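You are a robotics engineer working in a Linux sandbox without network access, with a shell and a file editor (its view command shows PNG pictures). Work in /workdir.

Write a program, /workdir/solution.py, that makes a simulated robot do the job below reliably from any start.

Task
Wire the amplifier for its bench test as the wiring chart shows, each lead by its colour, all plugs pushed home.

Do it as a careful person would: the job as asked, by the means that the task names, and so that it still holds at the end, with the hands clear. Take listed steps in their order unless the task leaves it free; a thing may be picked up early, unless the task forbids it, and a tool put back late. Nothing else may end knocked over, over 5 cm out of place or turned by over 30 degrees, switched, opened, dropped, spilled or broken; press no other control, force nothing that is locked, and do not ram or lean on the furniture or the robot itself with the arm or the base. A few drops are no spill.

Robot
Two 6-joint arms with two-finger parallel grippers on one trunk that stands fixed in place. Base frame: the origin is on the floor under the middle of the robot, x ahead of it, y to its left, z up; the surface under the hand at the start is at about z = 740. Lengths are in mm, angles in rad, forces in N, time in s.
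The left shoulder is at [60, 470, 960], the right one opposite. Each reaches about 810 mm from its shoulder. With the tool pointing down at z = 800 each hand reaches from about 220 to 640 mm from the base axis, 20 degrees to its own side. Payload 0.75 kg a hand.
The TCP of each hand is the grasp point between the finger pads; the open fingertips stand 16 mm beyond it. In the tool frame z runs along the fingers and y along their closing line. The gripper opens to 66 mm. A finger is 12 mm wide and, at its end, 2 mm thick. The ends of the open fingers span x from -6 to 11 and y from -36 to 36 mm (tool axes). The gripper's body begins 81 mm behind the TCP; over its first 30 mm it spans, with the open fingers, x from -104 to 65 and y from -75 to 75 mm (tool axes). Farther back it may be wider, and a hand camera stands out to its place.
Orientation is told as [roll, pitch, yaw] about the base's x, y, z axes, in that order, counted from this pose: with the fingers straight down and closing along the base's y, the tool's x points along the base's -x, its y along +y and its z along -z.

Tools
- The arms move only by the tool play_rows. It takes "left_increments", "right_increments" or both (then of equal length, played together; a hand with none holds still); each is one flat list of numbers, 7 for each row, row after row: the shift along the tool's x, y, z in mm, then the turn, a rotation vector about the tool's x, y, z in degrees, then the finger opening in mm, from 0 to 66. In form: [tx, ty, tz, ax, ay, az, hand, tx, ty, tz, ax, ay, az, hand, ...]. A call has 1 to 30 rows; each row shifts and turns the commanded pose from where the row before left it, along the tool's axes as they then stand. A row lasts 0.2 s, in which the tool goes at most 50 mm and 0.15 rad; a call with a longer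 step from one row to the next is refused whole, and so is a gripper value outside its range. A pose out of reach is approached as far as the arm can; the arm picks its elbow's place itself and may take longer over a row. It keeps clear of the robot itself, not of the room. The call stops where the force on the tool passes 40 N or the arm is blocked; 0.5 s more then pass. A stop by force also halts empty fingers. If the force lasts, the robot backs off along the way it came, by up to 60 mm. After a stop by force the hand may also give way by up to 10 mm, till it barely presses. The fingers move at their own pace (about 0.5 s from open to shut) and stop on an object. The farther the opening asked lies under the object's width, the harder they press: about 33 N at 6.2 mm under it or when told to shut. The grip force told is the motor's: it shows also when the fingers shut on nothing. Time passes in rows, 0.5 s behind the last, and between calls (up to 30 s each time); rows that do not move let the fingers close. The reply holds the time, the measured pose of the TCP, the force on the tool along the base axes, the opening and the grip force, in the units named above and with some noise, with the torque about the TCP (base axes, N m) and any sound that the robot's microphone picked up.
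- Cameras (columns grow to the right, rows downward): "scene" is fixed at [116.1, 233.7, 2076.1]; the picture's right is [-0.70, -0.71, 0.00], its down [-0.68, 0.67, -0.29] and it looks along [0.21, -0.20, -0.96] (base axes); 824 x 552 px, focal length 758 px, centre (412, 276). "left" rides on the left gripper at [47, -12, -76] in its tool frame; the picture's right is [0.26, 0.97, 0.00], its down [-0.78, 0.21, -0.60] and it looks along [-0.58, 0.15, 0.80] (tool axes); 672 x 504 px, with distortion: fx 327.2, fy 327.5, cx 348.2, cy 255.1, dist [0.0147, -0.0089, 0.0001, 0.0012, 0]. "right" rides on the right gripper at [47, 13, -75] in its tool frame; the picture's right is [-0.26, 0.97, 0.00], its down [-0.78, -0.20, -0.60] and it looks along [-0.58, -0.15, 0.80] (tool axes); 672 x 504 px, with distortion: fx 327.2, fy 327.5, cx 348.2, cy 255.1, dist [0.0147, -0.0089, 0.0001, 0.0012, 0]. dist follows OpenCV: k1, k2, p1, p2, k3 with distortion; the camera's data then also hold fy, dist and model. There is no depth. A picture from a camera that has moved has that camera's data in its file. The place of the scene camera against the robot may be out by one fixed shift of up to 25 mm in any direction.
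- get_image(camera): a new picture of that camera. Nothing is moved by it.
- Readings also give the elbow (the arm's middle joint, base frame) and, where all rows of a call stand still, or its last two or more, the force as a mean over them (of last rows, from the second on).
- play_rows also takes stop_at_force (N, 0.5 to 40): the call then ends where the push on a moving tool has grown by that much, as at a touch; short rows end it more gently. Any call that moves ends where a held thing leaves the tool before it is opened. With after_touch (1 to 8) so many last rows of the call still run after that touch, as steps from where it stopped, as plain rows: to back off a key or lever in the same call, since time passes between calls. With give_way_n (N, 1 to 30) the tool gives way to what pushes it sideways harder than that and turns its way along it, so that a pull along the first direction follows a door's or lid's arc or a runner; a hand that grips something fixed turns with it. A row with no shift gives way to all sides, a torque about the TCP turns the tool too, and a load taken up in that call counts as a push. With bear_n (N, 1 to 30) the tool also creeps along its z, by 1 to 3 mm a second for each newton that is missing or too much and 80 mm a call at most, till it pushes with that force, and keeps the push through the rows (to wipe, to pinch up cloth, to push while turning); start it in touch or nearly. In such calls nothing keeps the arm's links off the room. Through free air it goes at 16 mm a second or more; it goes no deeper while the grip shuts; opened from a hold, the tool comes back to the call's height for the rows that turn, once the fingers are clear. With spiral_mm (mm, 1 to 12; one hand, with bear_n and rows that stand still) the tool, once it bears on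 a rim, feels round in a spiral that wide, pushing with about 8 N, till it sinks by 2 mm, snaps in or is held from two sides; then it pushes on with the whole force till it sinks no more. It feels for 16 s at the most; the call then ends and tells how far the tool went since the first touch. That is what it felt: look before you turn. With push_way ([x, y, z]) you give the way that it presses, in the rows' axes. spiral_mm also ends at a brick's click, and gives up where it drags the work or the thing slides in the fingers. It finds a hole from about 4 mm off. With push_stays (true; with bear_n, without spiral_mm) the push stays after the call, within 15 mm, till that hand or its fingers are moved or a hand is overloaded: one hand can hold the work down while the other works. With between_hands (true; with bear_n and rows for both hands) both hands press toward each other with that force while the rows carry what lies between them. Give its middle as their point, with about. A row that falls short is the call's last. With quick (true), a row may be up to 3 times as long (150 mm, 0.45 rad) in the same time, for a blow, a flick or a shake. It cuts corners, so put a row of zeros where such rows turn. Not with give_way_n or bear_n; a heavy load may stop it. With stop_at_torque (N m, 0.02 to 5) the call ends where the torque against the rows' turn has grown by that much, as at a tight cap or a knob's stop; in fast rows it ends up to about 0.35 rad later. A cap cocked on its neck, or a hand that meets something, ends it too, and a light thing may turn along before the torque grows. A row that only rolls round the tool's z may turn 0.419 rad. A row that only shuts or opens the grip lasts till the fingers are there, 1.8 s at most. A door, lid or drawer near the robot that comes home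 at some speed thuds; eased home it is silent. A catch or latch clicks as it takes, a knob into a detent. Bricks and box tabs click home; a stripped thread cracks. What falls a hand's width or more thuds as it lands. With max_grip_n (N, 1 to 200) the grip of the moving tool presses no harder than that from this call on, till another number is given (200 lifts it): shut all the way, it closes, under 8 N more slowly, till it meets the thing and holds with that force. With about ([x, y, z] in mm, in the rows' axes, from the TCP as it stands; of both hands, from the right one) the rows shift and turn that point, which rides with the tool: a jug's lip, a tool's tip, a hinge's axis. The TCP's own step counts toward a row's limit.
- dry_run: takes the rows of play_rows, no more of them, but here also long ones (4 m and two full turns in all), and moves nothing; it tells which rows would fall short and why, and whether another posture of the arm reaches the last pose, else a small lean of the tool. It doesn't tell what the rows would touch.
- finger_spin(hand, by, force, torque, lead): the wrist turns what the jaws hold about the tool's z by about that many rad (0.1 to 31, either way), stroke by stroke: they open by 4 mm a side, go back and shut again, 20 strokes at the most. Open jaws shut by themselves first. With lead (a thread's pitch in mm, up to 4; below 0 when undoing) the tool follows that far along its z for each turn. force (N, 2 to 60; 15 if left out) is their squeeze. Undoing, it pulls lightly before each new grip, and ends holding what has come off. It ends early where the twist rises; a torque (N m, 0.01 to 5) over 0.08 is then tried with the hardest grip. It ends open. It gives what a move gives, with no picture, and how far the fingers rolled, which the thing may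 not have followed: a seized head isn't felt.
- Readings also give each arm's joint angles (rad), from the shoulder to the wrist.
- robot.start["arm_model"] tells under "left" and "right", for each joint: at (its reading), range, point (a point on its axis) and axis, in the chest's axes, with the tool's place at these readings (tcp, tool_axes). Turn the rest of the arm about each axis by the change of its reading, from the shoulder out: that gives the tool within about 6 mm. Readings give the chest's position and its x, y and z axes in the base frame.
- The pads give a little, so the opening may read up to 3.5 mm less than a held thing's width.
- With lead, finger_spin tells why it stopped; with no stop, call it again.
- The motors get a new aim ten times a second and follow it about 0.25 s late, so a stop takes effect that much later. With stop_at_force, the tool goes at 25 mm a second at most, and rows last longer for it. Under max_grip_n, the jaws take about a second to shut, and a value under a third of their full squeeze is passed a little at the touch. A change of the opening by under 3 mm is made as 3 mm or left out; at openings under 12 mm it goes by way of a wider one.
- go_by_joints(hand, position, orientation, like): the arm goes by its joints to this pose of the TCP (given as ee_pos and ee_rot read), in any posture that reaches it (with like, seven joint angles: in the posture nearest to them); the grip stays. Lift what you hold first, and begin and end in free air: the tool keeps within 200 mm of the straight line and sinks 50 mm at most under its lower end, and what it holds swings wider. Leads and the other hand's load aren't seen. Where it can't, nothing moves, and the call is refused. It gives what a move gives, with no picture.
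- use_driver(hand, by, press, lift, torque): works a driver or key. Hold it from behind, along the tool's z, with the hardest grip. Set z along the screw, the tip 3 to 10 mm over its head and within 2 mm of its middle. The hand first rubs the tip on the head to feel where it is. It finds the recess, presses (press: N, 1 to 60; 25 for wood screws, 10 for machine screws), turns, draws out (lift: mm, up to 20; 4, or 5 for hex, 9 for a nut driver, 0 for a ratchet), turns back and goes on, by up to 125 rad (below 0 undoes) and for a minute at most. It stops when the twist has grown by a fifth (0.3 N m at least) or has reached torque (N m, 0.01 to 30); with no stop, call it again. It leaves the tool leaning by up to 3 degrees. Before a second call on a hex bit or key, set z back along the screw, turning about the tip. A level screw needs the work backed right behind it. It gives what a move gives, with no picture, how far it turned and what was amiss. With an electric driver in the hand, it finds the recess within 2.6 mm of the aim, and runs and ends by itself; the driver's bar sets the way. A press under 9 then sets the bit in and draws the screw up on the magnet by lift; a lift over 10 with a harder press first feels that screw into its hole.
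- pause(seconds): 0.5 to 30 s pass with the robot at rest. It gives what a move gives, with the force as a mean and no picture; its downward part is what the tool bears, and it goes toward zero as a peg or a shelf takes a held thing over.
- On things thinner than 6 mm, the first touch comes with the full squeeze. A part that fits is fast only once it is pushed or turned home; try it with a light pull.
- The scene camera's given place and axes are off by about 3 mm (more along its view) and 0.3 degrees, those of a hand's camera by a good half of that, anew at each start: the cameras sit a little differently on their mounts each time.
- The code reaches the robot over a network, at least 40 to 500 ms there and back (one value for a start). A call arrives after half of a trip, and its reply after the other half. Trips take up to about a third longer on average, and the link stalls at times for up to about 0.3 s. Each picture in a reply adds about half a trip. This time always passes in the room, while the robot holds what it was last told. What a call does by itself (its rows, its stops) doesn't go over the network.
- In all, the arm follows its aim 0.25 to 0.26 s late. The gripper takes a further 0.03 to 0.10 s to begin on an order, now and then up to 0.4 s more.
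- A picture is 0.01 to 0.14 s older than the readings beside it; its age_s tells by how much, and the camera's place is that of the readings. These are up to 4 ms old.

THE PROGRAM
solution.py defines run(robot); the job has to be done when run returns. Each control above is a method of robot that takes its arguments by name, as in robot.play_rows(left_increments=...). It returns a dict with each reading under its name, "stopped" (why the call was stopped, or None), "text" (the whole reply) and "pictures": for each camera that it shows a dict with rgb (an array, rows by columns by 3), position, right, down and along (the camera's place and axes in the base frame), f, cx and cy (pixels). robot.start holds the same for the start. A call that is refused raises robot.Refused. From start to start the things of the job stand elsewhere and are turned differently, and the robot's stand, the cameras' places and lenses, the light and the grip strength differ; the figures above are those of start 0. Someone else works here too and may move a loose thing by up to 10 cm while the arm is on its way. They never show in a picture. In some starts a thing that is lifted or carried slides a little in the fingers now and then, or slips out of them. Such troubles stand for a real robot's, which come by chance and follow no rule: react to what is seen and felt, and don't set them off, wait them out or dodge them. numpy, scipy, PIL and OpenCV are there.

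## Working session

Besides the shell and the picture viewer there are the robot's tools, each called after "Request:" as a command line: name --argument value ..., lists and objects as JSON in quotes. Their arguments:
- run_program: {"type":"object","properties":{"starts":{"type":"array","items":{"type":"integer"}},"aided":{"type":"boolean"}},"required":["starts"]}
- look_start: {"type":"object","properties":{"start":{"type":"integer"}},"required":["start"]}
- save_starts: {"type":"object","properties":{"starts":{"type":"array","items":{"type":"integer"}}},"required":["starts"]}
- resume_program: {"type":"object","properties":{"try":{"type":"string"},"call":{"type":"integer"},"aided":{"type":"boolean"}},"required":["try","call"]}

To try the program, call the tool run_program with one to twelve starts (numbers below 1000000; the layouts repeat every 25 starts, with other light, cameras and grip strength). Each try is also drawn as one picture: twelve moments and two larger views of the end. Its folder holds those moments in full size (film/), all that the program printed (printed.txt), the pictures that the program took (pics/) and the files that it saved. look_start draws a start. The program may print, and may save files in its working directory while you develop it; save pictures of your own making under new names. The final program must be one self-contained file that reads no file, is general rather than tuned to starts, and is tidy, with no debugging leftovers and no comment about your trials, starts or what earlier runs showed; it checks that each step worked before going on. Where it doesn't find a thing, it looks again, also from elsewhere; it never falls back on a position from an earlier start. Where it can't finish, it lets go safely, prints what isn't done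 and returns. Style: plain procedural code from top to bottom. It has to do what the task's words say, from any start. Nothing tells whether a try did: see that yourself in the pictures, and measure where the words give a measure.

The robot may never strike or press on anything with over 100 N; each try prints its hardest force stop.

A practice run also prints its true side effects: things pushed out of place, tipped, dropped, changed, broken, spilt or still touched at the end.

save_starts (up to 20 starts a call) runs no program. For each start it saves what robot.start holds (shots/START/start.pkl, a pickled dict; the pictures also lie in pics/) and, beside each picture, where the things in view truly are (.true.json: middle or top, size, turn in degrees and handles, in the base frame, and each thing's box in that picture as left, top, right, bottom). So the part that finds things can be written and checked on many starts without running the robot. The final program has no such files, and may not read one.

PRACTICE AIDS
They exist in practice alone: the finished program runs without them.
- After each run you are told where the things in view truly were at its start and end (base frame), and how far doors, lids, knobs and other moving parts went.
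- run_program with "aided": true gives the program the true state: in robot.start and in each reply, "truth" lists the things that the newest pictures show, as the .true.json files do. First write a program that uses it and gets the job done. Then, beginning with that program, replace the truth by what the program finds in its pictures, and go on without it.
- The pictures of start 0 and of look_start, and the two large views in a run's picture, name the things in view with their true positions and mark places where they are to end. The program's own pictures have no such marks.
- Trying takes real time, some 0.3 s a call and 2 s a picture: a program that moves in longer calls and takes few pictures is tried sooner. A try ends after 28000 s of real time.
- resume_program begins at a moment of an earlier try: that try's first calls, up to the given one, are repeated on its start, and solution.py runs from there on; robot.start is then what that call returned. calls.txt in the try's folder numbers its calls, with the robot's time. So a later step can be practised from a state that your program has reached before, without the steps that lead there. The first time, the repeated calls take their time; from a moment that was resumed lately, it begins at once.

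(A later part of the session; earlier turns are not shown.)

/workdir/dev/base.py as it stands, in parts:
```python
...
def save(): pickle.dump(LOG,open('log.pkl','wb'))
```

```bash
cd /workdir; cat > dev/kin.py <<'E'
import numpy as np
from scipy.spatial.transform import Rotation as Rot
R0=np.diag([-1.,1,-1])
def rpy(r): return Rot.from_euler('xyz',r).as_matrix()@R0
def deg(r,p,y): return rpy(np.radians([r,p,y]))
J6=[0,1,3,4,5,6]
def model(start,h):
    m=start['arm_model'][h]; c=np.array(start['chest position'])
    ax=np.array(m['axis'])[J6]; ax/=np.linalg.norm(ax,axis=1)[:,None]
    return dict(at=np.array(m['at'])[J6],pt=np.array(m['point'])[J6]+c,ax=ax,tcp=np.array(m['tcp'])+c,R=Rot.from_matrix(np.array(m['tool_axes']).T).as_matrix(),rng=np.array(m['range'])[J6])
def fk(m,q):
    R=np.eye(3);t=np.zeros(3);P=[];A=[]
    for j in range(6):
        P.append(R@m['pt'][j]+t);A.append(R@m['ax'][j])
        r=Rot.from_rotvec(m['ax'][j]*(q[j]-m['at'][j])).as_matrix()
        t=t+R@(m['pt'][j]-r@m['pt'][j]);R=R@r
    p=R@m['tcp']+t;A=np.array(A)
    return p,R@m['R'],np.vstack([np.cross(A,p-np.array(P)).T,A.T])
def ik(m,p,R,q):
    q=np.array(q,float)
    for i in range(30):
        pp,RR,J=fk(m,q);e=np.r_[p-pp,Rot.from_matrix(R@RR.T).as_rotvec()]
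        d=np.linalg.solve(J,e);q+=d/max(1,np.abs(d).max()/.3)
        if np.abs(d).max()<1e-7:break
    return q
E
cat > dev/a1.py <<'E'
import pickle,sys; sys.path.insert(0,'dev')
from kin import *
np.set_printoptions(precision=1,suppress=True,linewidth=200)
L=pickle.load(open('runs/005_start1/log.pkl','rb'));st=L[0]['r']
h='left';m=model(st,h);qp=None;X=[];Y=[]
for e in L:
    if e.get('hand')==h:
        r=e['r'];q=np.array(r[h+'_joint angles'])[J6];p,R,J=fk(m,q)
        qm=ik(m,np.array(r[h+'_ee_pos']),rpy(r[h+'_ee_rot']),q);qc=ik(m,*e['cmd'],q)
        tau=J.T@np.r_[np.array(r[h+'_contact_force'])/1000,r[h+'_ft_torque']]
        if qp is not None: print(e['tag'],'fkerr',p-r[h+'_ee_pos'],'dq',(qm-qp)*1e3,'lag',(qc-qm)*1e3,'tau',np.array2string(tau,precision=2))
        qp=qm;X.append(qc-qm);Y.append(tau)
X=np.array(X);Y=np.array(Y)
for j in range(6):
    a=np.polyfit(X[:,j],Y[:,j],1);print(j,np.round(a,3).tolist(),np.std(Y[:,j]-np.polyval(a,X[:,j])))
E
python3 dev/a1.py | awk 'NR<45 || NR>70'
```

```text
 fkerr [-0.3  0.6 -0.8] dq [  80.4  174.    54.4 -922.6 -322.3  983.5] lag [ 1.9 17.4  2.6 -5.7 -3.9 -0.8] tau [-0.23 -1.64 -1.37 -0.27  0.22  0.02]
 fkerr [-0.5  0.3 -0.6] dq [  54.3  139.2 -200.8  254.3  116.5 -135. ] lag [ 2.4 15.  -6.9  0.2  3.2 -4.3] tau [-0.76 -0.33  2.44  0.29  1.28 -0.05]
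 fkerr [0.4 0.4 0.3] dq [ -70.3   95.7 -138.5  205.6    4.  -244.5] lag [ -3.9  14.7  -6.1 -13.1   1.    4.2] tau [-0.32  0.27  2.92  0.39  1.42  0.  ]
 fkerr [-0.2 -0.2  0.2] dq [  58.3  107.3 -207.9   54.8  113.1  -26.4] lag [  5.4  12.8  -4.5 -11.1   2.    7.4] tau [-1.24  0.2   2.87  0.17  1.8  -0.02]
 fkerr [-0.2 -0.1 -0. ] dq [  92.     1.8   35.6 -115.2  -64.    18.3] lag [  7.8 -34.6   6.9  -6.2   0.1   4.4] tau [ 0.98  1.22 -2.51 -0.16 -1.85  0.05]
 fkerr [-0.3  0.3 -0.3] dq [  16.    55.4 -185.4   92.7   30.5 -166.9] lag [ 4.   9.3 -0.7 -8.6  2.6  3.4] tau [-1.03  0.26  3.02  0.29  1.92  0.01]
 fkerr [ 0.2  0.1 -0.2] dq [  30.5  -90.6   -0.8  274.4  194.4 -285.8] lag [  5.1 -31.4   2.1  -4.3  -4.6   6.1] tau [-0.24  3.03  1.95  0.2   0.25 -0.01]
 fkerr [-0.3  0.1  0. ] dq [  63.6   24.6    0.8 -210.5 -180.2  142.9] lag [ 2.3 17.   0.5 -3.  -5.5  6. ] tau [ 0.14 -2.34 -1.92 -0.24 -0.43  0.03]
 fkerr [-0.1  0.5 -0.3] dq [-167.9 -340.5  535.9  260.9 -124.9 -384. ] lag [ -2.4 -25.2   0.1   2.4   6.1  -5.2] tau [ 0.91  0.73 -2.46  0.05 -1.79  0.01]
 fkerr [-0.7  0.  -0.5] dq [ -76.2  294.9 -345.3 -169.6  164.1  527.9] lag [ -2.3  18.2 -20.9  -2.5  12.1   0.7] tau [-0.32  0.62  3.07  0.36  1.7  -0.01]
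id fkerr [-0.4  0.  -0.1] dq [  0.3   0.5  -6.7 -18.5  11.9  25.8] lag [  2.9  13.6 -19.2  -3.   10.6  -2.4] tau [-1.25  0.67  2.89  0.17  1.66  0.03]
id fkerr [-0.8 -0.2 -0.2] dq [-28.8  -0.1  25.6   9.1 -75.  -15. ] lag [-0.2 14.3 -8.1 -3.   6.1 -3.2] tau [ 0.54 -1.57 -1.43 -0.13 -0.34 -0.02]
id fkerr [-0.  -0.2  0.6] dq [ 48.2   0.9  36.9 -27.    6.   59.5] lag [  4.   -5.8   6.4 -10.2   1.1   5.7] tau [-0.29 -0.65 -1.98 -0.25 -1.19  0.04]
id fkerr [0.2 0.2 0.1] dq [-20.4   1.6 -62.7  -1.5  89.1 -50. ] lag [ -1.3  19.2 -11.8 -10.3   0.9   7.8] tau [-1.01  0.49  3.3   0.2   2.   -0.04]
id fkerr [-0.1 -0.4  0.3] dq [-11.4   9.1  -0.2  37.6 -52.2  -7.9] lag [ -2.6  15.6  -7.6 -10.4  -9.1   3.3] tau [-0.26  0.39  3.12  0.28  2.15 -0.  ]
id fkerr [-0.1 -0.  -0.3] dq [21.1  1.5 -2.5 -5.1 46.9  9.1] lag [ 4.4  4.9 -9.2 -4.2  7.   1.6] tau [-0.5   0.34  1.18  0.11  0.56  0.05]
id fkerr [0.1 0.1 0.1] dq [ 13.9   0.5  -8.8 -58.4  33.8  63.9] lag [  5.7   5.9 -15.1  -8.9   9.8   6.8] tau [-1.31  1.63  3.06  0.26  1.5   0.01]
id fkerr [-0.1  0.1  0.1] dq [ -49.8    4.1  -42.8  124.5    0.1 -111.4] lag [ -3.7  18.7 -14.3  -3.2   3.3  -1.3] tau [-0.09  0.67  3.25  0.32  2.04 -0.02]
id fkerr [ 0.2  0.3 -0.1] dq [-11.   -1.6  42.9 -22.  -70.1  -5.4] lag [ -1.7  -7.    4.5 -17.2 -10.3   9.6] tau [ 0.44 -0.01 -2.08 -0.02 -1.24  0.1 ]
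id fkerr [-0.2 -0.4 -0. ] dq [ 57.5  -2.2  48.2 -99.2   5.6  81. ] lag [ -0.5 -26.7   6.4  -5.7  -2.6   1.2] tau [ 0.55  0.94 -2.8  -0.2  -2.37 -0.02]
id fkerr [-0.3  0.2 -0.5] dq [ -8.8  -0.8 -73.5  97.4  47.4 -75.3] lag [-3.9 -8.6 -1.7 -6.8 -3.4 -0.1] tau [-0.12  1.84  2.62  0.33  1.08 -0.  ]
id fkerr [-0.2 -0.1 -0.1] dq [-52.6  -1.5  40.2  10.  -75.8  -5.8] lag [ -2.5 -18.6  12.8  -9.7 -15.8   7.6] tau [ 1.34 -0.21 -2.84 -0.08 -1.75 -0.03]
id fkerr [-0.6 -0.6  0.1] dq [ 27.3   0.8 -35.8 -32.1  44.4  41.4] lag [  6.6  -5.9  -3.4 -11.6   1.2   8.2] tau [-0.38  1.27  2.53  0.32  1.17  0.02]
id fkerr [ 0.1 -0.3  0.3] dq [-10.   -7.3  92.2 -15.3 -66.3 -39.4] lag [ -2.6 -32.6  10.8 -10.3  -6.9   7.1] tau [ 1.16  0.3  -3.46 -0.17 -2.26  0.02]
id fkerr [0.1 0.1 0.2] dq [ 42.3  -0.4 -53.1 -52.6 102.4 113.5] lag [ 6.1 -2.1 -0.3 -8.3  8.3  8.7] tau [-0.88  0.98  2.62  0.25  1.35  0.01]
id fkerr [ 0.3 -0.2 -0. ] dq [-35.1  -1.1  13.   65.8 -59.4 -68.7] lag [ -0.5  -9.7  21.5 -13.8 -13.5  12.9] tau [ 1.01 -0.72 -2.05 -0.1  -1.07 -0.04]
id fkerr [-0.3  0.2  0. ] dq [ 10.4  22.7 -38.2  10.9  -1.4   6.9] lag [-1.3 12.4 -3.4 -0.4 -4.2 -2.1] tau [-0.47  0.44  3.17  0.18  1.93 -0.06]
id fkerr [ 0.3 -0.1  0.5] dq [ 12.6  -0.6   3.1 -27.7   5.6  18.9] lag [  2.7 -18.2   3.7  -8.9   1.3   3.3] tau [ 0.31 -0.08 -2.79 -0.23 -1.83  0.04]
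id fkerr [-0.1  0.1 -0.3] dq [ 10.   -5.3  57.9 -12.2   0.6   2.8] lag [  4.6 -29.3  11.1 -16.3  -5.4  15.8] tau [ 1.23  0.56 -3.05 -0.09 -2.26 -0.01]
id fkerr [-0.4 -0.4 -0.1] dq [ -16.5    8.9 -141.4   56.4  114.1  -73.5] lag [-0.2 12.9 -6.4 -7.8  1.9  6.6] tau [0.01 0.85 3.62 0.49 2.14 0.01]
id fkerr [-0.2 -0.5 -0.3] dq [ -27.8   -0.9  105.6   -7.8 -148.9  -14.6] lag [ -1.1 -32.3  20.2 -13.9 -14.1   8.3] tau [ 0.96  0.27 -2.69  0.02 -1.76  0.09]
id fkerr [ 0.  -0.5 -0. ] dq [ 36.8  -6.7  51.1 -78.1 -14.8 121.1] lag [  4.3 -33.6  10.2 -12.3  -2.5  12.5] tau [ 0.64  0.75 -2.95 -0.23 -2.01  0.  ]
id fkerr [-0.2 -0.   0.4] dq [ -21.9   -0.3  -97.8   81.1  128.2 -100.5] lag [-5.2  6.1 -3.4 -3.4  1.1 -4.7] tau [-0.19  0.93  3.08  0.33  1.69 -0.  ]
id fkerr [ 0.1  0.4 -0.3] dq [ 24.8 -22.6  95.5 -41.7 -58.2  53.2] lag [  1.7 -27.6   6.6  -8.9  -5.5   7.9] tau [ 0.43  0.62 -3.18 -0.26 -2.18  0.04]
id fkerr [ 0.2  0.5 -0.4] dq [ -1.2  40.7 -71.8 -36.1 -14.   44.1] lag [-4.1 12.7 -5.5 -7.8 -7.9  4.2] tau [-0.61  0.28  2.84  0.3   2.03  0.01]
id fkerr [-0.   0.4 -0.4] dq [ -16.    -0.2   30.4   53.7  -34.5 -104.8] lag [ -1.9 -28.3   8.1  -8.9  -8.    2.8] tau [ 1.14  0.24 -3.03 -0.15 -1.99 -0.  ]
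id fkerr [-0.  -0.5  0.4] dq [-14.8  -1.5   2.7  40.8 -28.3  -1.3] lag [ -3.9 -21.9   2.2  -6.3 -10.1   5.7] tau [ 0.78  0.79 -1.14 -0.04 -0.87 -0.06]
id fkerr [-0.5 -0.  -0.5] dq [ 18.5 -25.2  -8.8 -24.7  75.7 -14.9] lag [  2.4 -27.9  -9.4  -8.3   3.6  -6. ] tau [-0.32  3.21  1.66  0.33 -0.04  0.05]
id fkerr [0.4 0.3 0.3] dq [-28.   -0.5 -58.3  27.6  36.8 -23.5] lag [-3.   9.6 -7.8 -7.4  2.6  4.7] tau [-0.2   0.6   2.96  0.27  1.71 -0.02]
id fkerr [-0.3  0.   0. ] dq [  40.2   25.6   28.  -146.5  -53.   141.2] lag [ 2.2  9.9  8.7 -8.2 -4.6  5.8] tau [ 0.13 -2.34 -1.78 -0.28 -0.27  0.01]
id fkerr [0.3 0.2 0.3] dq [  1.4   0.9  -2.9  84.5  26.9 -38.4] lag [  1.7 -16.5 -10.3  -7.4   5.8  -0.1] tau [ 0.19  2.5   2.16  0.36  0.46 -0.02]
id fkerr [-0.3 -0.1  0. ] dq [-11.4 -43.7 112.4 -68.2 -98.7  16.3] lag [ -3.5 -29.1   6.  -10.8  -5.8   5.1] tau [ 1.07  0.82 -2.81 -0.12 -1.92  0.04]
id fkerr [-0.2  0.1 -0.2] dq [   1.8   35.6 -123.8   14.5  104.1  -32. ] lag [  2.6  14.5 -10.5  -2.5   6.5  -1.4] tau [-1.27  0.92  3.46  0.23  2.02  0.01]
id fkerr [-0.   0.1 -0.1] dq [  1.7  -0.   82.  -11.7 -70.8  81. ] lag [  4.  -29.6   5.8 -10.9  -6.3  10.8] tau [ 0.78  0.65 -2.96 -0.23 -1.97 -0.  ]
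 fkerr [0.1 0.4 0.2] dq [-523.6 -867.8  763.7  440.4  340.1 -798. ] lag [  8.1 -16.2   9.5 -13.7   3.4  11.4] tau [ 0.14 -0.07 -2.83  0.06 -2.07 -0.  ]
0 [-56.778, 0.033] 0.7129190970287297
1 [-15.889, 0.392] 0.9458174713086229
2 [-207.3, 0.208] 1.8687803178648992
3 [9.073, 0.143] 0.22441261426350234
4 [104.669, 0.238] 1.5179412788952473
5 [0.843, 0.002] 0.03896444963163494
```

```bash
cd /workdir; cat > dev/a2.py <<'E'
import pickle,sys; sys.path.insert(0,'dev')
from kin import *
np.set_printoptions(precision=2,suppress=True,linewidth=200)
L=pickle.load(open('runs/005_start1/log.pkl','rb'));st=L[0]['r']
for h in ['left','right']:
  m=model(st,h);X=[];Y=[];Js=[]
  for e in L:
    if e.get('hand')==h and e['tag']=='id':
        r=e['r'];q=np.array(r[h+'_joint angles'])[J6];p,R,J=fk(m,q)
        qm=ik(m,np.array(r[h+'_ee_pos']),rpy(r[h+'_ee_rot']),q);qc=ik(m,*e['cmd'],q)
        X.append(qc-qm);Y.append(np.r_[r[h+'_contact_force'],r[h+'_ft_torque']]);J[:3]/=1000;Js.append(J)
  X=np.array(X);Y=np.array(Y)
  A=np.c_[X*1e3,np.ones(len(X))];c=np.linalg.lstsq(A,Y,rcond=None)[0];print(c.T*10,(Y-A@c).std(0),Y.std(0))
  for sg in (1,-1):
    T=np.array([J.T@np.r_[y[:3],sg*y[3:]] for J,y in zip(Js,Y)])
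    c=np.linalg.lstsq(A,T,rcond=None)[0];print(sg);print(c.T*1000,(T-A@c).std(0),T.std(0))
E
python3 dev/a2.py
```

```text
[[  1.76  -2.82   1.97   0.43   0.51  -0.8  -10.83]
 [  0.07   3.17  -2.44  -0.52  -0.58   0.61  11.67]
 [  0.31   1.79   0.8    0.87  -0.59   0.31   5.01]
 [ -0.06  -0.03  -0.03   0.1   -0.22   0.04  -0.04]
 [  0.06  -0.02  -0.02  -0.03  -0.11  -0.05  -0.48]
 [  0.    -0.02  -0.01  -0.05  -0.09  -0.04  -0.47]] [2.94 3.32 0.67 0.12 0.08 0.07] [6.8  7.87 2.78 0.2  0.12 0.1 ]
1
[[ -70.56  -25.1    26.66    8.22   12.89    8.03  -58.94]
 [ -25.01  -38.62  -93.53  -50.48  -10.05   -9.97 -133.48]
 [ -37.67   85.99 -136.59  -43.05  -39.79   17.23  285.21]
 [ -14.31    4.22  -13.12  -18.36    0.26   -4.72  -50.26]
 [ -16.73   69.07  -65.51  -10.67  -39.24   16.01  243.57]
 [   2.79   -0.23    0.53   -8.51    0.91   -5.79  -42.31]] [0.37 0.68 1.44 0.15 0.73 0.03] [0.75 0.91 2.77 0.23 1.71 0.04]
-1
[[ -69.87  -28.11   25.46   -0.97   -5.33   -0.89 -152.3 ]
 [ -23.37  -31.43  -86.72  -61.05   38.07  -10.23  -62.46]
 [ -36.02   93.18 -129.78  -53.62    8.33   16.97  356.23]
 [ -28.43    5.81  -13.91    1.06   -0.77    9.83   54.36]
 [ -11.75   76.67  -58.33  -20.68   13.94   16.29  328.6 ]
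 [  -2.82    0.34   -0.63    8.48   -0.93    5.82   42.74]] [0.45 0.91 1.65 0.19 0.95 0.03] [0.9  1.17 3.09 0.28 2.04 0.04]
[[  0.89  -1.71   4.44  -0.35   1.76  -0.92 979.47]
 [ -0.47  -0.84   3.    -0.32   1.25  -0.43 644.82]
 [ -0.02   2.58   1.87  -0.93   0.57  -0.86 -53.12]
 [ -0.02  -0.02  -0.1    0.08   0.03   0.08 -23.83]
 [  0.07   0.03   0.11  -0.15  -0.02  -0.15  27.2 ]
 [ -0.09  -0.01  -0.06   0.13   0.01   0.14 -18.7 ]] [2.44 1.66 1.25 0.14 0.12 0.07] [5.54 3.48 3.36 0.17 0.16 0.1 ]
1
[[   -45.43     -2.16     30.72     10.93     16.73     17.24   5179.62]
 [     0.1     -84.89   -126.47     25.24    -49.84     29.07  -7421.24]
 [   -14.41      2.24   -246.81     24.96   -100.97     44.66 -40098.07]
 [    -1.81     -0.26    -14.98     -5.92     -5.7      -2.88  -1752.43]
 [     9.11     20.68    -89.31     -7.02    -44.62     -0.29 -16275.29]
 [     7.06      0.06      1.08     -8.91      0.37     -9.04    748.91]] [0.27 0.47 1.06 0.08 0.48 0.04] [0.41 1.22 2.2  0.14 0.98 0.05]
-1
[[   -27.8      -0.57     42.      -15.6      15.53     -9.86   8919.16]
 [   -13.21    -92.61   -155.7      59.35    -43.94     63.28 -14512.61]
 [   -27.72     -5.48   -276.04     59.08    -95.06     78.87 -47189.43]
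 [   -18.18     -0.8     -17.91     14.06     -7.1      17.45  -3380.9 ]
 [    -6.95     13.03   -121.53     31.51    -38.25     38.61 -24293.46]
 [    -7.06     -0.03     -1.2       8.92     -0.42      9.06   -773.42]] [0.34 0.71 1.21 0.1  0.6  0.04] [0.51 1.47 2.46 0.19 1.22 0.05]
```

```bash
cd /workdir; python3 - <<'E'
import pickle,cv2,numpy as np
L=pickle.load(open('runs/005_start1/log.pkl','rb'))
ims=[(e['cam'],e['r']['pictures'][e['cam']]['rgb']) for e in L if e.get('tag')=='rig']
print(len(ims))
ims=[cv2.resize(i[::-1,::-1,::-1],(448,336),interpolation=cv2.INTER_AREA) for c,i in ims]
for k,i in enumerate(ims): cv2.putText(i,str(k),(5,20),0,.7,(0,255,255),2)
ims+=[ims[0]*0]*2
cv2.imwrite('v/a.png',np.vstack([np.hstack(ims[i:i+4]) for i in range(0,24,4)]))
E
```

```text
22
```

View /workdir/v/a.png

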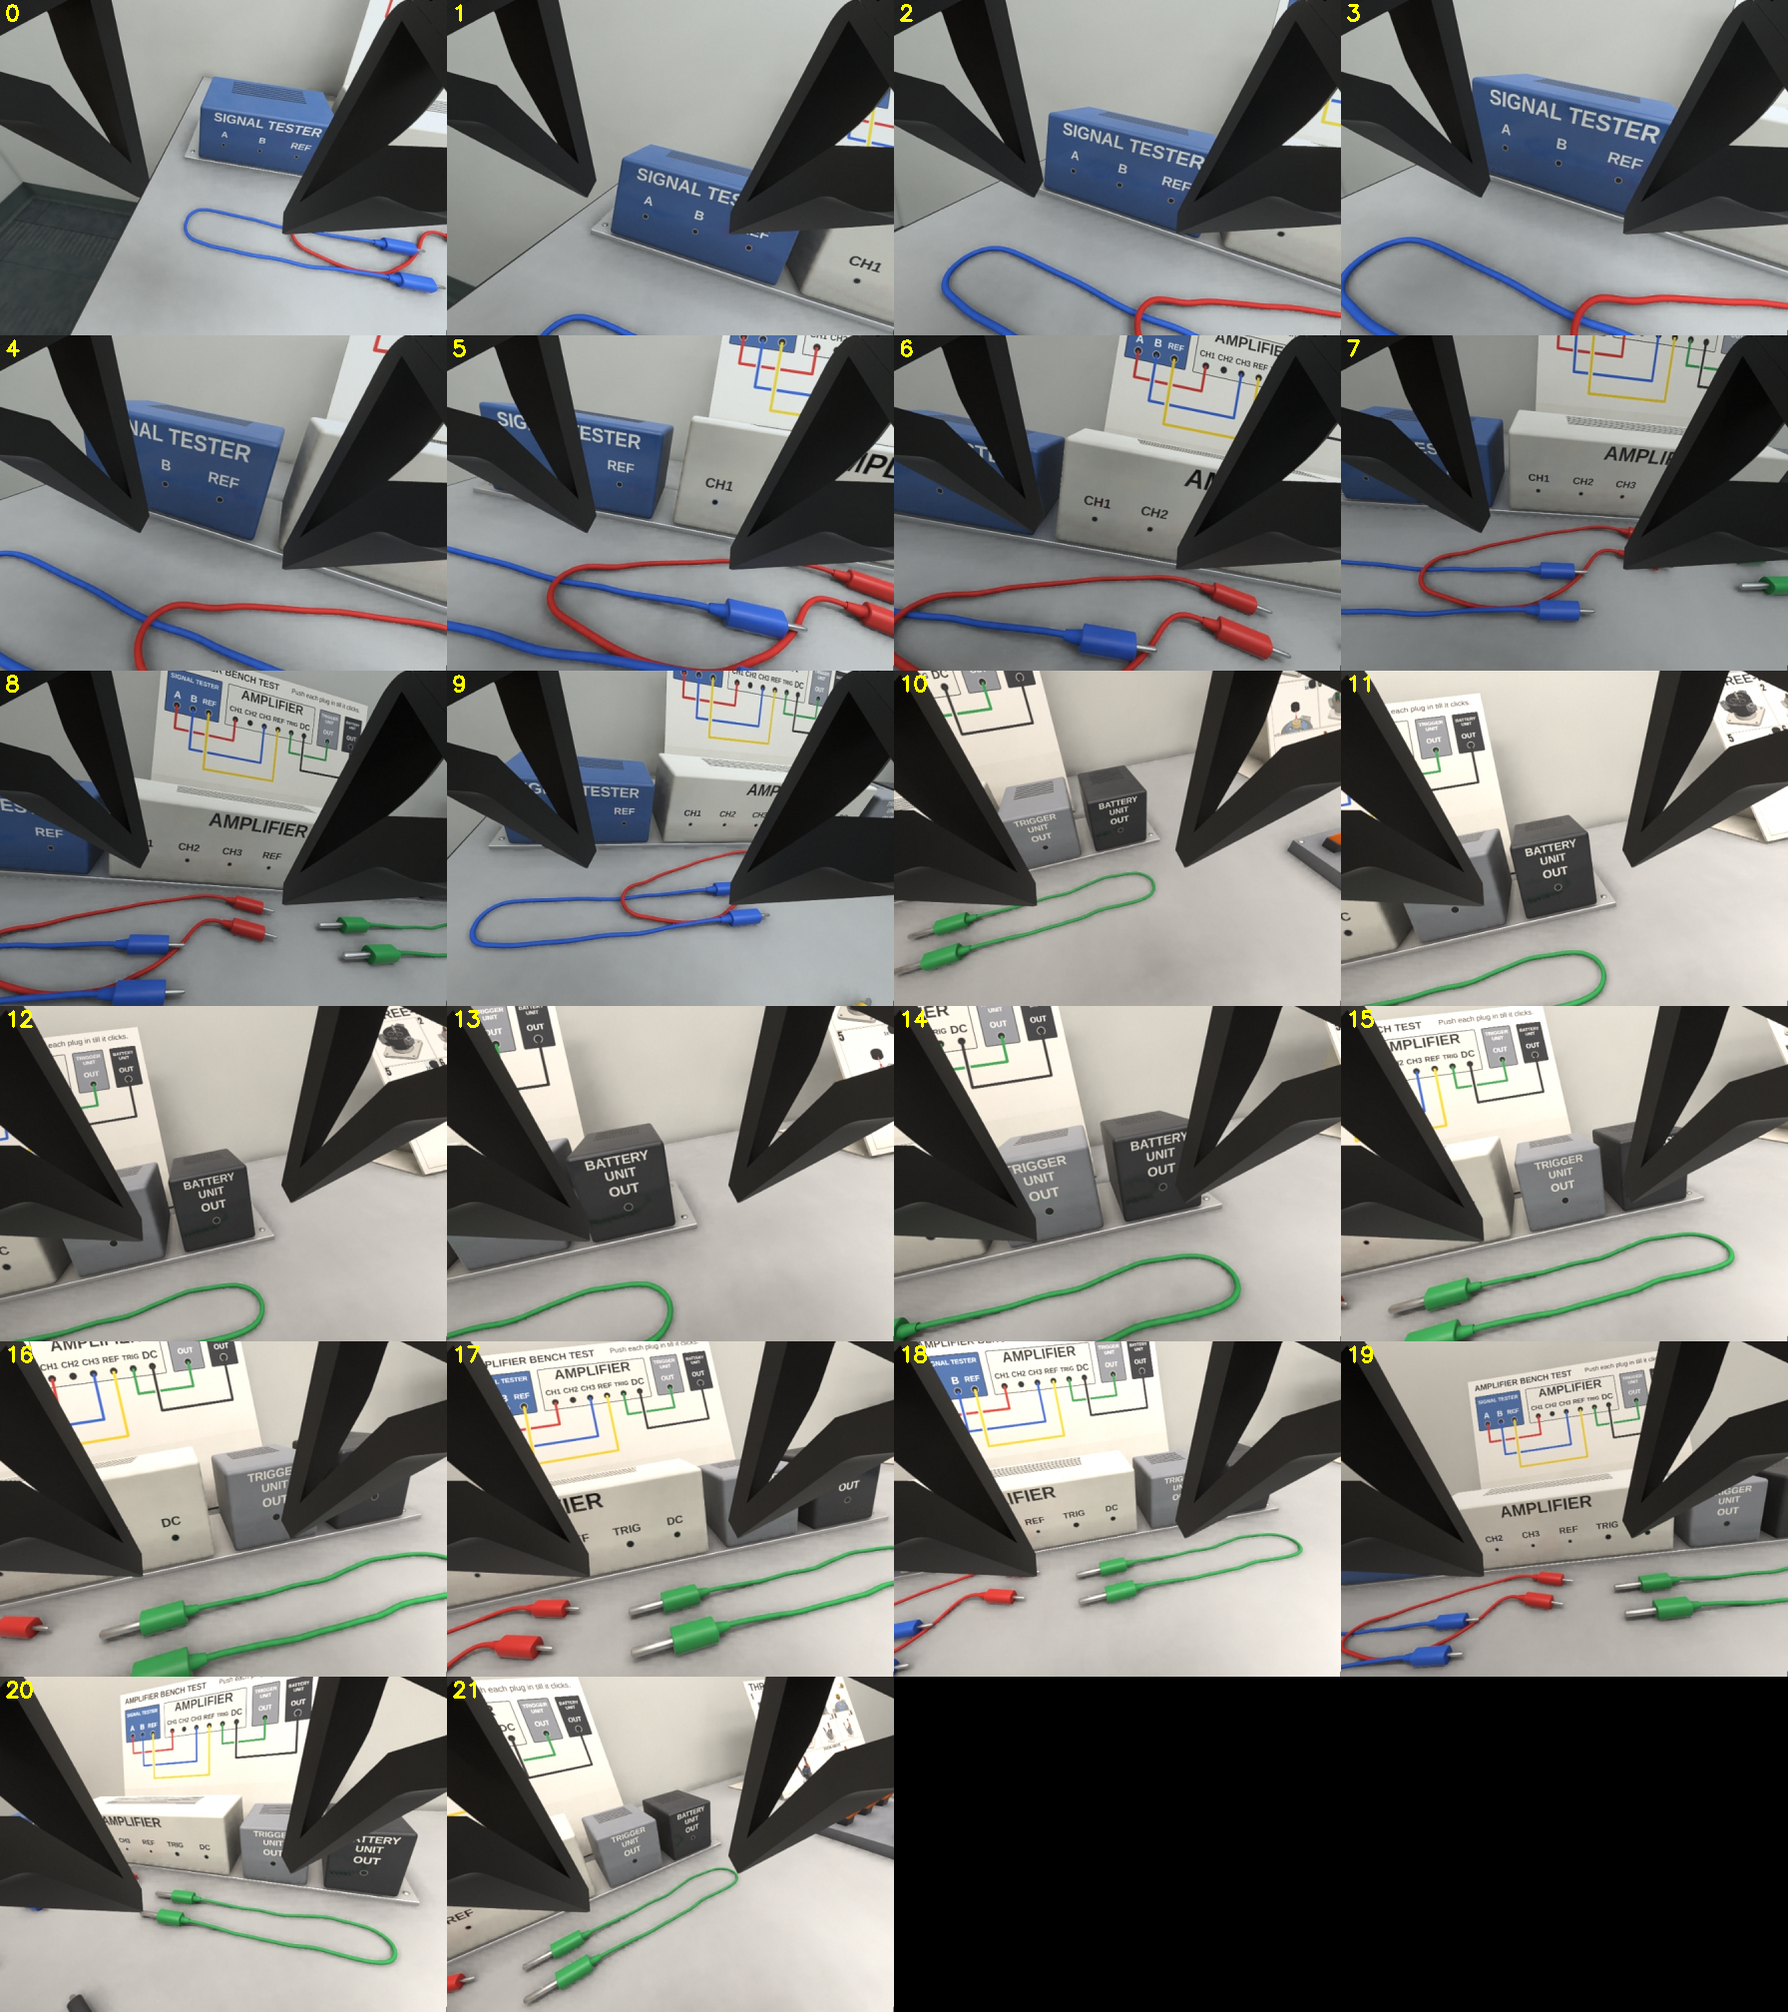

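```bash
cd /workdir; cat > dev/vis.py <<'E'
import numpy as np, cv2
def K(p): return np.array([[p['f'],0,p['cx']],[0,p.get('fy',p['f']),p['cy']],[0,0,1.]])
def D(p): return np.array(p.get('dist',np.zeros(5)),float)
def campose(p):
    R=np.array([p['right'],p['down'],p['along']],float).T;u,_,v=np.linalg.svd(R)
    return np.array(p['position'],float),u@v
def proj(p,pose,X):
    X=np.asarray(X,float);c=(X-pose[0])@pose[1];z=np.maximum(c[...,2],1e-3);x=c[...,0]/z;y=c[...,1]/z
    k1,k2,p1,p2,k3=D(p);r=np.minimum(x*x+y*y,3);g=1+k1*r+k2*r*r
    return np.stack([p['f']*(x*g+2*p1*x*y+p2*(r+2*x*x))+p['cx'],p.get('fy',p['f'])*(y*g+p1*(r+2*y*y)+2*p2*x*y)+p['cy']],-1)
def rays(p,pose,uv):
    n=cv2.undistortPoints(np.asarray(uv,float).reshape(-1,1,2),K(p),D(p)).reshape(-1,2)
    return np.c_[n,np.ones(len(n))]@pose[1].T
def warp(p,pose,X,img=None,interp=cv2.INTER_CUBIC):
    uv=proj(p,pose,X).astype(np.float32)
    return cv2.remap(p['rgb'] if img is None else img,uv[...,0],uv[...,1],interp)
E
cat > dev/ba1.py <<'E'
import pickle,sys; sys.path.insert(0,'dev')
from kin import *; from vis import *
from scipy.optimize import least_squares
from scipy.sparse import lil_matrix
np.set_printoptions(precision=2,suppress=True,linewidth=200)
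L=pickle.load(open('runs/005_start1/log.pkl','rb'))
E=[e for e in L if 'cam' in e and e['cam']!='scene']
P=[e['r']['pictures'][e['cam']] for e in E]
mask={c:cv2.erode((np.percentile([p['rgb'].max(2) for p,e in zip(P,E) if e['cam']==c],85,axis=0)>75).astype(np.uint8),np.ones((9,9))) for c in('left','right')}
yaw=np.radians(3);o=np.array([585,-176,740.]);u=np.array([np.sin(yaw),-np.cos(yaw),0]);n=np.array([np.cos(yaw),np.sin(yaw),0])
sc=3;uu,vv=np.meshgrid(np.arange(-400,380,1/sc),np.arange(130,-30,-1/sc));X=o+uu[...,None]*u+vv[...,None]*[0,0,1]
sift=cv2.SIFT_create(contrastThreshold=.03);F=[]
for p,e in zip(P,E):
    ps=campose(p);w=warp(p,ps,X);m=warp(p,ps,X,mask[e['cam']],cv2.INTER_NEAREST);m[np.linalg.norm(X-ps[0],axis=2)>380]=0
    k,d=sift.detectAndCompute(cv2.cvtColor(w,cv2.COLOR_RGB2GRAY),cv2.erode(m,np.ones((15,15))))
    xy=np.array([a.pt for a in k])-.25;W=o+(xy[:,:1]/sc-400)*u+(130-xy[:,1:]/sc)*[0,0,1]
    F.append((xy/sc,d,proj(p,ps,W)))
par={}
def find(a):
    while par.setdefault(a,a)!=a:a=par[a]
    return a
for i in range(len(P)):
    for j in range(i):
        ms=[a for a,b in cv2.BFMatcher().knnMatch(F[i][1],F[j][1],k=2) if a.distance<.75*b.distance and np.linalg.norm(F[i][0][a.queryIdx]-F[j][0][a.trainIdx])<40]
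        if len(ms)<12: continue
        a=np.array([F[i][0][m.queryIdx] for m in ms]);b=np.array([F[j][0][m.trainIdx] for m in ms])
        H,inl=cv2.findHomography(a,b,cv2.RANSAC,.5)
        if H is None or inl.sum()<10: continue
        for m,k in zip(ms,inl):
            if k: par[find((i,m.queryIdx))]=find((j,m.trainIdx))
T={}
for a in list(par): T.setdefault(find(a),[]).append(a)
T=[t for t in T.values() if len(set(a[0] for a in t))==len(t) and len(t)>=3]
ci=np.array([a[0] for t in T for a in t]);pi=np.array([k for k,t in enumerate(T) for a in t]);uv=np.array([F[a[0]][2][a[1]] for t in T for a in t])
X0=np.array([np.mean([F[a[0]][0][a[1]] for a in t],0) for t in T]);X0=o+(X0[:,:1]-400)*u+(130-X0[:,1:])*[0,0,1]
print(len(T),np.bincount(ci))
pickle.dump((E,ci,pi,uv,X0,mask),open('dev/tracks.pkl','wb'))
E
time python3 dev/ba1.py; fc-list | head -3
```

```text
771 [126 122 162 197 154 110  47  55  66 108 178 173 147 189 163 173 161 187 154 135 168 149 152 110 100 102 176 112  96  48  74  67 122  89 122 134 135 137 122 131 144 129 141 144 128 158]
real	0m12.521s
user	0m14.484s
sys	0m0.762s
bash: fc-list: command not found
```

```bash
cd /workdir; cat > dev/ba2.py <<'E'
import pickle,sys; sys.path.insert(0,'dev')
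from kin import *; from vis import *
import scipy.sparse as sp, scipy.sparse.linalg as spl
np.set_printoptions(precision=2,suppress=True,linewidth=200)
E,ci,pi,uv,X0,mask=pickle.load(open('dev/tracks.pkl','rb'))
P=[e['r']['pictures'][e['cam']] for e in E];N=len(P);M=len(X0)
C=np.array([campose(p)[0] for p in P]);RC=np.array([campose(p)[1] for p in P])
TCP=np.array([e['last'][e['cam']+'_ee_pos'] for e in E])
nu=cv2.undistortPoints(uv.reshape(-1,1,2),K(P[0]),D(P[0])).reshape(-1,2)
def poses(a):
    R=Rot.from_rotvec(a[:,3:]/100).as_matrix();return TCP+a[:,:3]+np.einsum('nij,nj->ni',R,C-TCP),R@RC
def res(a,X):
    c,R=poses(a);q=np.einsum('ni,nij->nj',X[pi]-c[ci],R[ci]);return ((q[:,:2]/q[:,2:]-nu)*327)
a=np.zeros((N,6));X=X0.copy();n=len(ci)
for it in range(40):
    r=res(a,X);w=1/np.sqrt(1+(r**2).sum(1)/max(.3,5*.7**it)**2)/.25
    rows=[];cols=[];val=[]
    for k in range(9):
        da=np.zeros(6);dx=np.zeros(3)
        if k<6: da[k]=1e-4
        else: dx[k-6]=1e-4
        d=(res(a+da,X+dx)-r)/1e-4*w[:,None]
        for b in range(2): rows.append(np.arange(n)*2+b);cols.append(ci*6+k if k<6 else N*6+pi*3+k-6);val.append(d[:,b])
    J=sp.csr_matrix((np.concatenate(val),(np.concatenate(rows),np.concatenate(cols))),shape=(2*n,N*6+M*3))
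    pw=np.r_[np.tile([1/5]*3+[1/7]*3,N),np.full(M*3,1/100)]**2;x=np.r_[a.ravel(),(X-X0).ravel()]
    d=spl.spsolve((J.T@J+sp.diags(pw*(1+(it<8)*20))).tocsc(),-J.T@(r*w[:,None]).ravel()-pw*x)
    a+=d[:N*6].reshape(N,6);X+=d[N*6:].reshape(M,3)
print('med res',np.median(np.linalg.norm(res(a,X),axis=1)))
for e,t,b in zip(E,TCP,a):
    R=rpy(e['last'][e['cam']+'_ee_rot']);print(e['cam'],e['tag'],t,'dp',b[:3],'drot',np.degrees(b[3:]/100),'tool',R.T@b[:3],R.T@np.degrees(b[3:]/100))
good=np.bincount(pi)>=5
A=np.c_[X[:,1:],np.ones(M)];g=good.copy()
for i in range(8):
    c=np.linalg.lstsq(A[g],X[g,0],rcond=None)[0];d=X[:,0]-A@c;g=good&(abs(d)<max(1,8*.6**i))
print(np.degrees(c[:2]),c[2],d[g].std())
for y in range(-560,220,40):
    s=good&(abs(X[:,1]-y)<20)
    if s.sum(): print(y,s.sum(),np.median(d[s]).round(2))
pickle.dump((poses(a),X,c),open('dev/ba.pkl','wb'))
E
time python3 dev/ba2.py
```

```text
med res 0.10629240287303636
left rig [378.4 199.2 895.9] dp [ 3.89 -4.31 -6.78] drot [-2.49  1.07  0.89] tool [-2.8  -3.59  7.68] [ 2.35  0.63 -1.5 ]
left rig [442.1 169.5 858.8] dp [ 8.87  4.04 -0.92] drot [-2.05 -0.38  2.43] tool [-5.9   4.74  6.2 ] [-0.05 -0.57 -3.15]
left rig [440.5 130.7 835.5] dp [ 5.21  4.77 -0.79] drot [-1.84  0.07  2.21] tool [-3.84  4.76  3.62] [ 0.23  0.06 -2.87]
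left rig [467.4 127.8 815.2] dp [3.09 1.51 0.97] drot [-1.98  0.32  1.99] tool [-3.17  1.49  0.69] [ 0.72  0.29 -2.72]
left rig [471.2  81.1 815.1] dp [0.44 3.52 1.04] drot [-1.98  0.69  1.69] tool [-0.93  3.51 -0.71] [ 0.87  0.68 -2.45]
left rig [441.3  45.  812.2] dp [3.15 7.2  1.43] drot [-1.72  0.94  2.1 ] tool [-2.3   7.65 -0.01] [ 0.39  0.68 -2.76]
left rig [451.5  -0.  834.9] dp [-3.93 -5.03  6.16] drot [1.12 3.63 9.03] tool [-1.44 -5.93 -6.43] [-5.35  3.7  -7.33]
left rig [400.4   4.2 862.2] dp [-6.81 -7.8  -6.93] drot [-0.08 -0.69  6.49] tool [ 6.12 -9.8   4.68] [-2.72 -0.54 -5.91]
left rig [401.6 -39.8 870. ] dp [-1.48 13.81 -3.49] drot [-1.83  1.14  0.55] tool [ 7.81 11.92 -1.38] [ 1.42  0.26 -1.69]
left rig [378.5 100.  868.2] dp [ 3.42  1.38 -3.2 ] drot [-1.72  1.34  1.68] tool [-0.76  2.89  3.86] [ 1.29  0.31 -2.41]
left id [469.4 101.6 826.1] dp [-0.18  0.97  0.48] drot [-2.09  0.82  1.56] tool [-0.06  0.97 -0.51] [ 1.19  0.84 -2.31]
left id [463.  100.6 818.7] dp [-0.04  1.05  0.68] drot [-2.07  0.77  1.46] tool [-0.25  1.06 -0.62] [ 1.28  0.81 -2.18]
left id [463.3  91.7 826.4] dp [-0.58  0.9   0.39] drot [-2.06  1.02  1.49] tool [ 0.38  0.9  -0.6 ] [ 1.28  0.99 -2.2 ]
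left id [469.2 108.  817.2] dp [0.26 0.22 1.07] drot [-2.1   0.8   1.56] tool [-0.68  0.19 -0.87] [ 1.24  0.83 -2.29]
left id [474.  105.5 807.9] dp [ 0.44 -0.07  1.56] drot [-2.16  0.6   1.46] tool [-1.04 -0.1  -1.24] [ 1.39  0.53 -2.23]
left id [464.7 101.9 800.4] dp [1.07 0.71 1.78] drot [-2.01  0.81  1.67] tool [-1.67  0.75 -1.21] [ 1.2   0.74 -2.35]
left id [465.   96.3 811.8] dp [0.05 1.27 1.19] drot [-2.04  0.9   1.56] tool [-0.55  1.27 -1.05] [ 1.2   0.95 -2.26]
left id [466.4 118.  799.1] dp [1.46 0.27 1.83] drot [-2.03  0.6   1.67] tool [-2.07  0.29 -1.07] [ 1.18  0.68 -2.32]
left id [475.4  95.6 824.4] dp [-1.77 -0.32  0.86] drot [-2.28  0.96  1.1 ] tool [ 1.32 -0.32 -1.46] [ 1.69  0.96 -1.88]
left id [488.8 105.7 819.7] dp [-0.52 -0.17  1.53] drot [-2.23  0.78  1.45] tool [-0.21 -0.22 -1.6 ] [ 1.33  0.73 -2.32]
left id [472.8 108.1 806.6] dp [ 0.79 -0.57  1.66] drot [-2.15  0.78  1.55] tool [-1.35 -0.7  -1.19] [ 1.36  0.68 -2.31]
left id [472.1  90.7 829.5] dp [-1.29  0.93  0.16] drot [-2.13  0.81  1.37] tool [ 1.11  0.92 -0.69] [ 1.37  0.78 -2.14]
right rig [ 381.2 -399.4  905.4] dp [-0.04 -0.68  0.17] drot [ 1.36 -0.04 -0.37] tool [-0.01 -0.68 -0.19] [-1.21 -0.04  0.72]
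right rig [ 433.7 -437.7  863.3] dp [ 0.05 -5.24  0.01] drot [ 0.08 -0.65 -1.3 ] tool [ 0.27 -5.23 -0.24] [ 0.75 -0.66  1.05]
right rig [ 433.1 -437.5  861.5] dp [ 0.23 -5.83  0.2 ] drot [ 0.03 -0.56 -1.26] tool [-0.02 -5.82 -0.34] [ 0.76 -0.57  1.  ]
right rig [ 461.1 -465.5  836.9] dp [-0.43 -8.12 -1.91] drot [-0.01 -1.25 -1.52] tool [ 1.8  -8.09  1.  ] [ 0.86 -1.27  1.23]
right rig [ 459.6 -386.4  838. ] dp [ 1.93 -4.86 -1.15] drot [ 0.62 -0.19 -0.85] tool [-0.8  -5.    1.76] [-0.08 -0.25  1.04]
right rig [ 424.7 -320.9  854.2] dp [ 0.99 -3.87 -1.1 ] drot [ 0.64  0.65 -0.23] tool [ 0.02 -3.93  1.3 ] [-0.42  0.61  0.58]
right rig [ 448.9 -269.8  842.1] dp [ 2.49 -1.09 -1.58] drot [ 0.7   0.42 -0.67] tool [-1.24 -1.27  2.59] [-0.27  0.37  0.96]
right rig [ 422.1 -213.8  855.1] dp [ 3.1   3.13 -0.11] drot [-0.1   1.36 -1.68] tool [-2.63  2.91  2.02] [0.99 1.36 1.36]
right rig [ 371.7 -216.6  897.2] dp [ 0.27  3.44 -2.34] drot [ 0.73  0.31 -0.53] tool [0.52 3.45 2.27] [-0.45  0.27  0.79]
right rig [ 368.4 -138.2  889.7] dp [2.65 1.14 0.09] drot [0.47 1.06 0.11] tool [-2.36  0.47  1.6 ] [-0.64  0.91  0.33]
right rig [ 366.  -342.6  904.2] dp [0.59 0.24 0.62] drot [ 0.96 -0.9  -0.78] tool [-0.84 -0.13 -0.29] [ 0.08 -1.28  0.83]
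right rig [ 359.8 -295.9  908. ] dp [-0.16  0.52 -0.54] drot [ 0.98  1.15 -0.28] tool [0.5  0.45 0.37] [-0.43  1.37  0.54]
right id [ 440.9 -275.7  849.4] dp [ 2.32 -0.65 -1.2 ] drot [ 0.86  0.42 -0.59] tool [-1.5  -0.74  2.11] [-0.52  0.38  0.92]
right id [ 454.  -292.2  842.6] dp [ 2.51 -0.81 -1.43] drot [ 0.92  0.25 -0.67] tool [-1.6  -0.99  2.34] [-0.56  0.19  1.  ]
right id [ 435.9 -282.8  845.2] dp [ 1.97  0.24 -1.32] drot [ 1.    0.24 -0.64] tool [-1.35  0.13  1.96] [-0.71  0.19  0.97]
right id [ 454.1 -286.4  846.8] dp [ 2.42 -0.87 -1.35] drot [ 0.91  0.08 -0.6 ] tool [-1.57 -0.99  2.24] [-0.56  0.04  0.94]
right id [ 450.8 -275.3  843.4] dp [ 2.88 -0.87 -1.22] drot [ 0.9   0.41 -0.59] tool [-1.98 -1.01  2.36] [-0.55  0.37  0.94]
right id [ 453.4 -288.4  848.1] dp [ 2.55 -0.97 -1.37] drot [ 0.95  0.11 -0.6 ] tool [-1.71 -1.1   2.28] [-0.62  0.07  0.94]
right id [ 444.8 -289.9  843.8] dp [ 2.25 -0.81 -1.22] drot [ 0.98  0.27 -0.58] tool [-1.55 -0.9   2.  ] [-0.67  0.23  0.93]
right id [ 456.6 -289.5  851.2] dp [ 2.76 -1.08 -1.27] drot [ 0.84  0.13 -0.63] tool [-1.78 -1.33  2.34] [-0.49  0.05  0.94]
right id [ 443.  -297.7  838.5] dp [ 2.79 -1.37 -0.71] drot [ 0.91  0.04 -0.72] tool [-2.15 -1.66  1.66] [-0.53 -0.08  1.03]
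right id [ 439.1 -290.5  847. ] dp [ 2.48 -0.87 -0.91] drot [ 0.99  0.2  -0.58] tool [-1.82 -1.11  1.79] [-0.68  0.1   0.93]
right id [ 447.  -283.   857.8] dp [ 2.26 -0.85 -1.29] drot [ 0.89  0.3  -0.53] tool [-1.35 -1.01  2.15] [-0.58  0.23  0.87]
right id [ 445.4 -301.2  834.7] dp [ 2.73 -1.29 -1.02] drot [ 0.95  0.09 -0.65] tool [-2.05 -1.5   1.93] [-0.62  0.01  0.97]
[-1.39 -1.2 ] 567.6014706406471 0.5176992009747798
-480 18 -4.66
-440 45 -4.12
-360 91 -0.14
-320 54 1.0
-280 6 3.8
-240 17 4.07
-80 2 -15.45
-40 11 -14.23
0 4 -11.15
80 72 -4.07
120 58 -2.46
160 66 0.86
200 31 3.29
real	0m4.445s
user	0m4.277s
sys	0m0.338s
```

```bash
cd /workdir; python3 - <<'E'
from PIL import Image
a=Image.open('shots/23/pics/000_scene.png').crop((180,100,640,230)).resize((1840,520),Image.LANCZOS)
b=Image.open('shots/11/pics/000_scene.png').crop((230,60,700,300)).resize((1840,940),Image.LANCZOS)
c=Image.open('shots/4/pics/000_scene.png').crop((190,70,650,215)).resize((1840,580),Image.LANCZOS)
im=Image.new('RGB',(1840,2040));im.paste(a,(0,0));im.paste(b,(0,520));im.paste(c,(0,1460));im.save('v/a.png')
E
```

```text
(no output)
```

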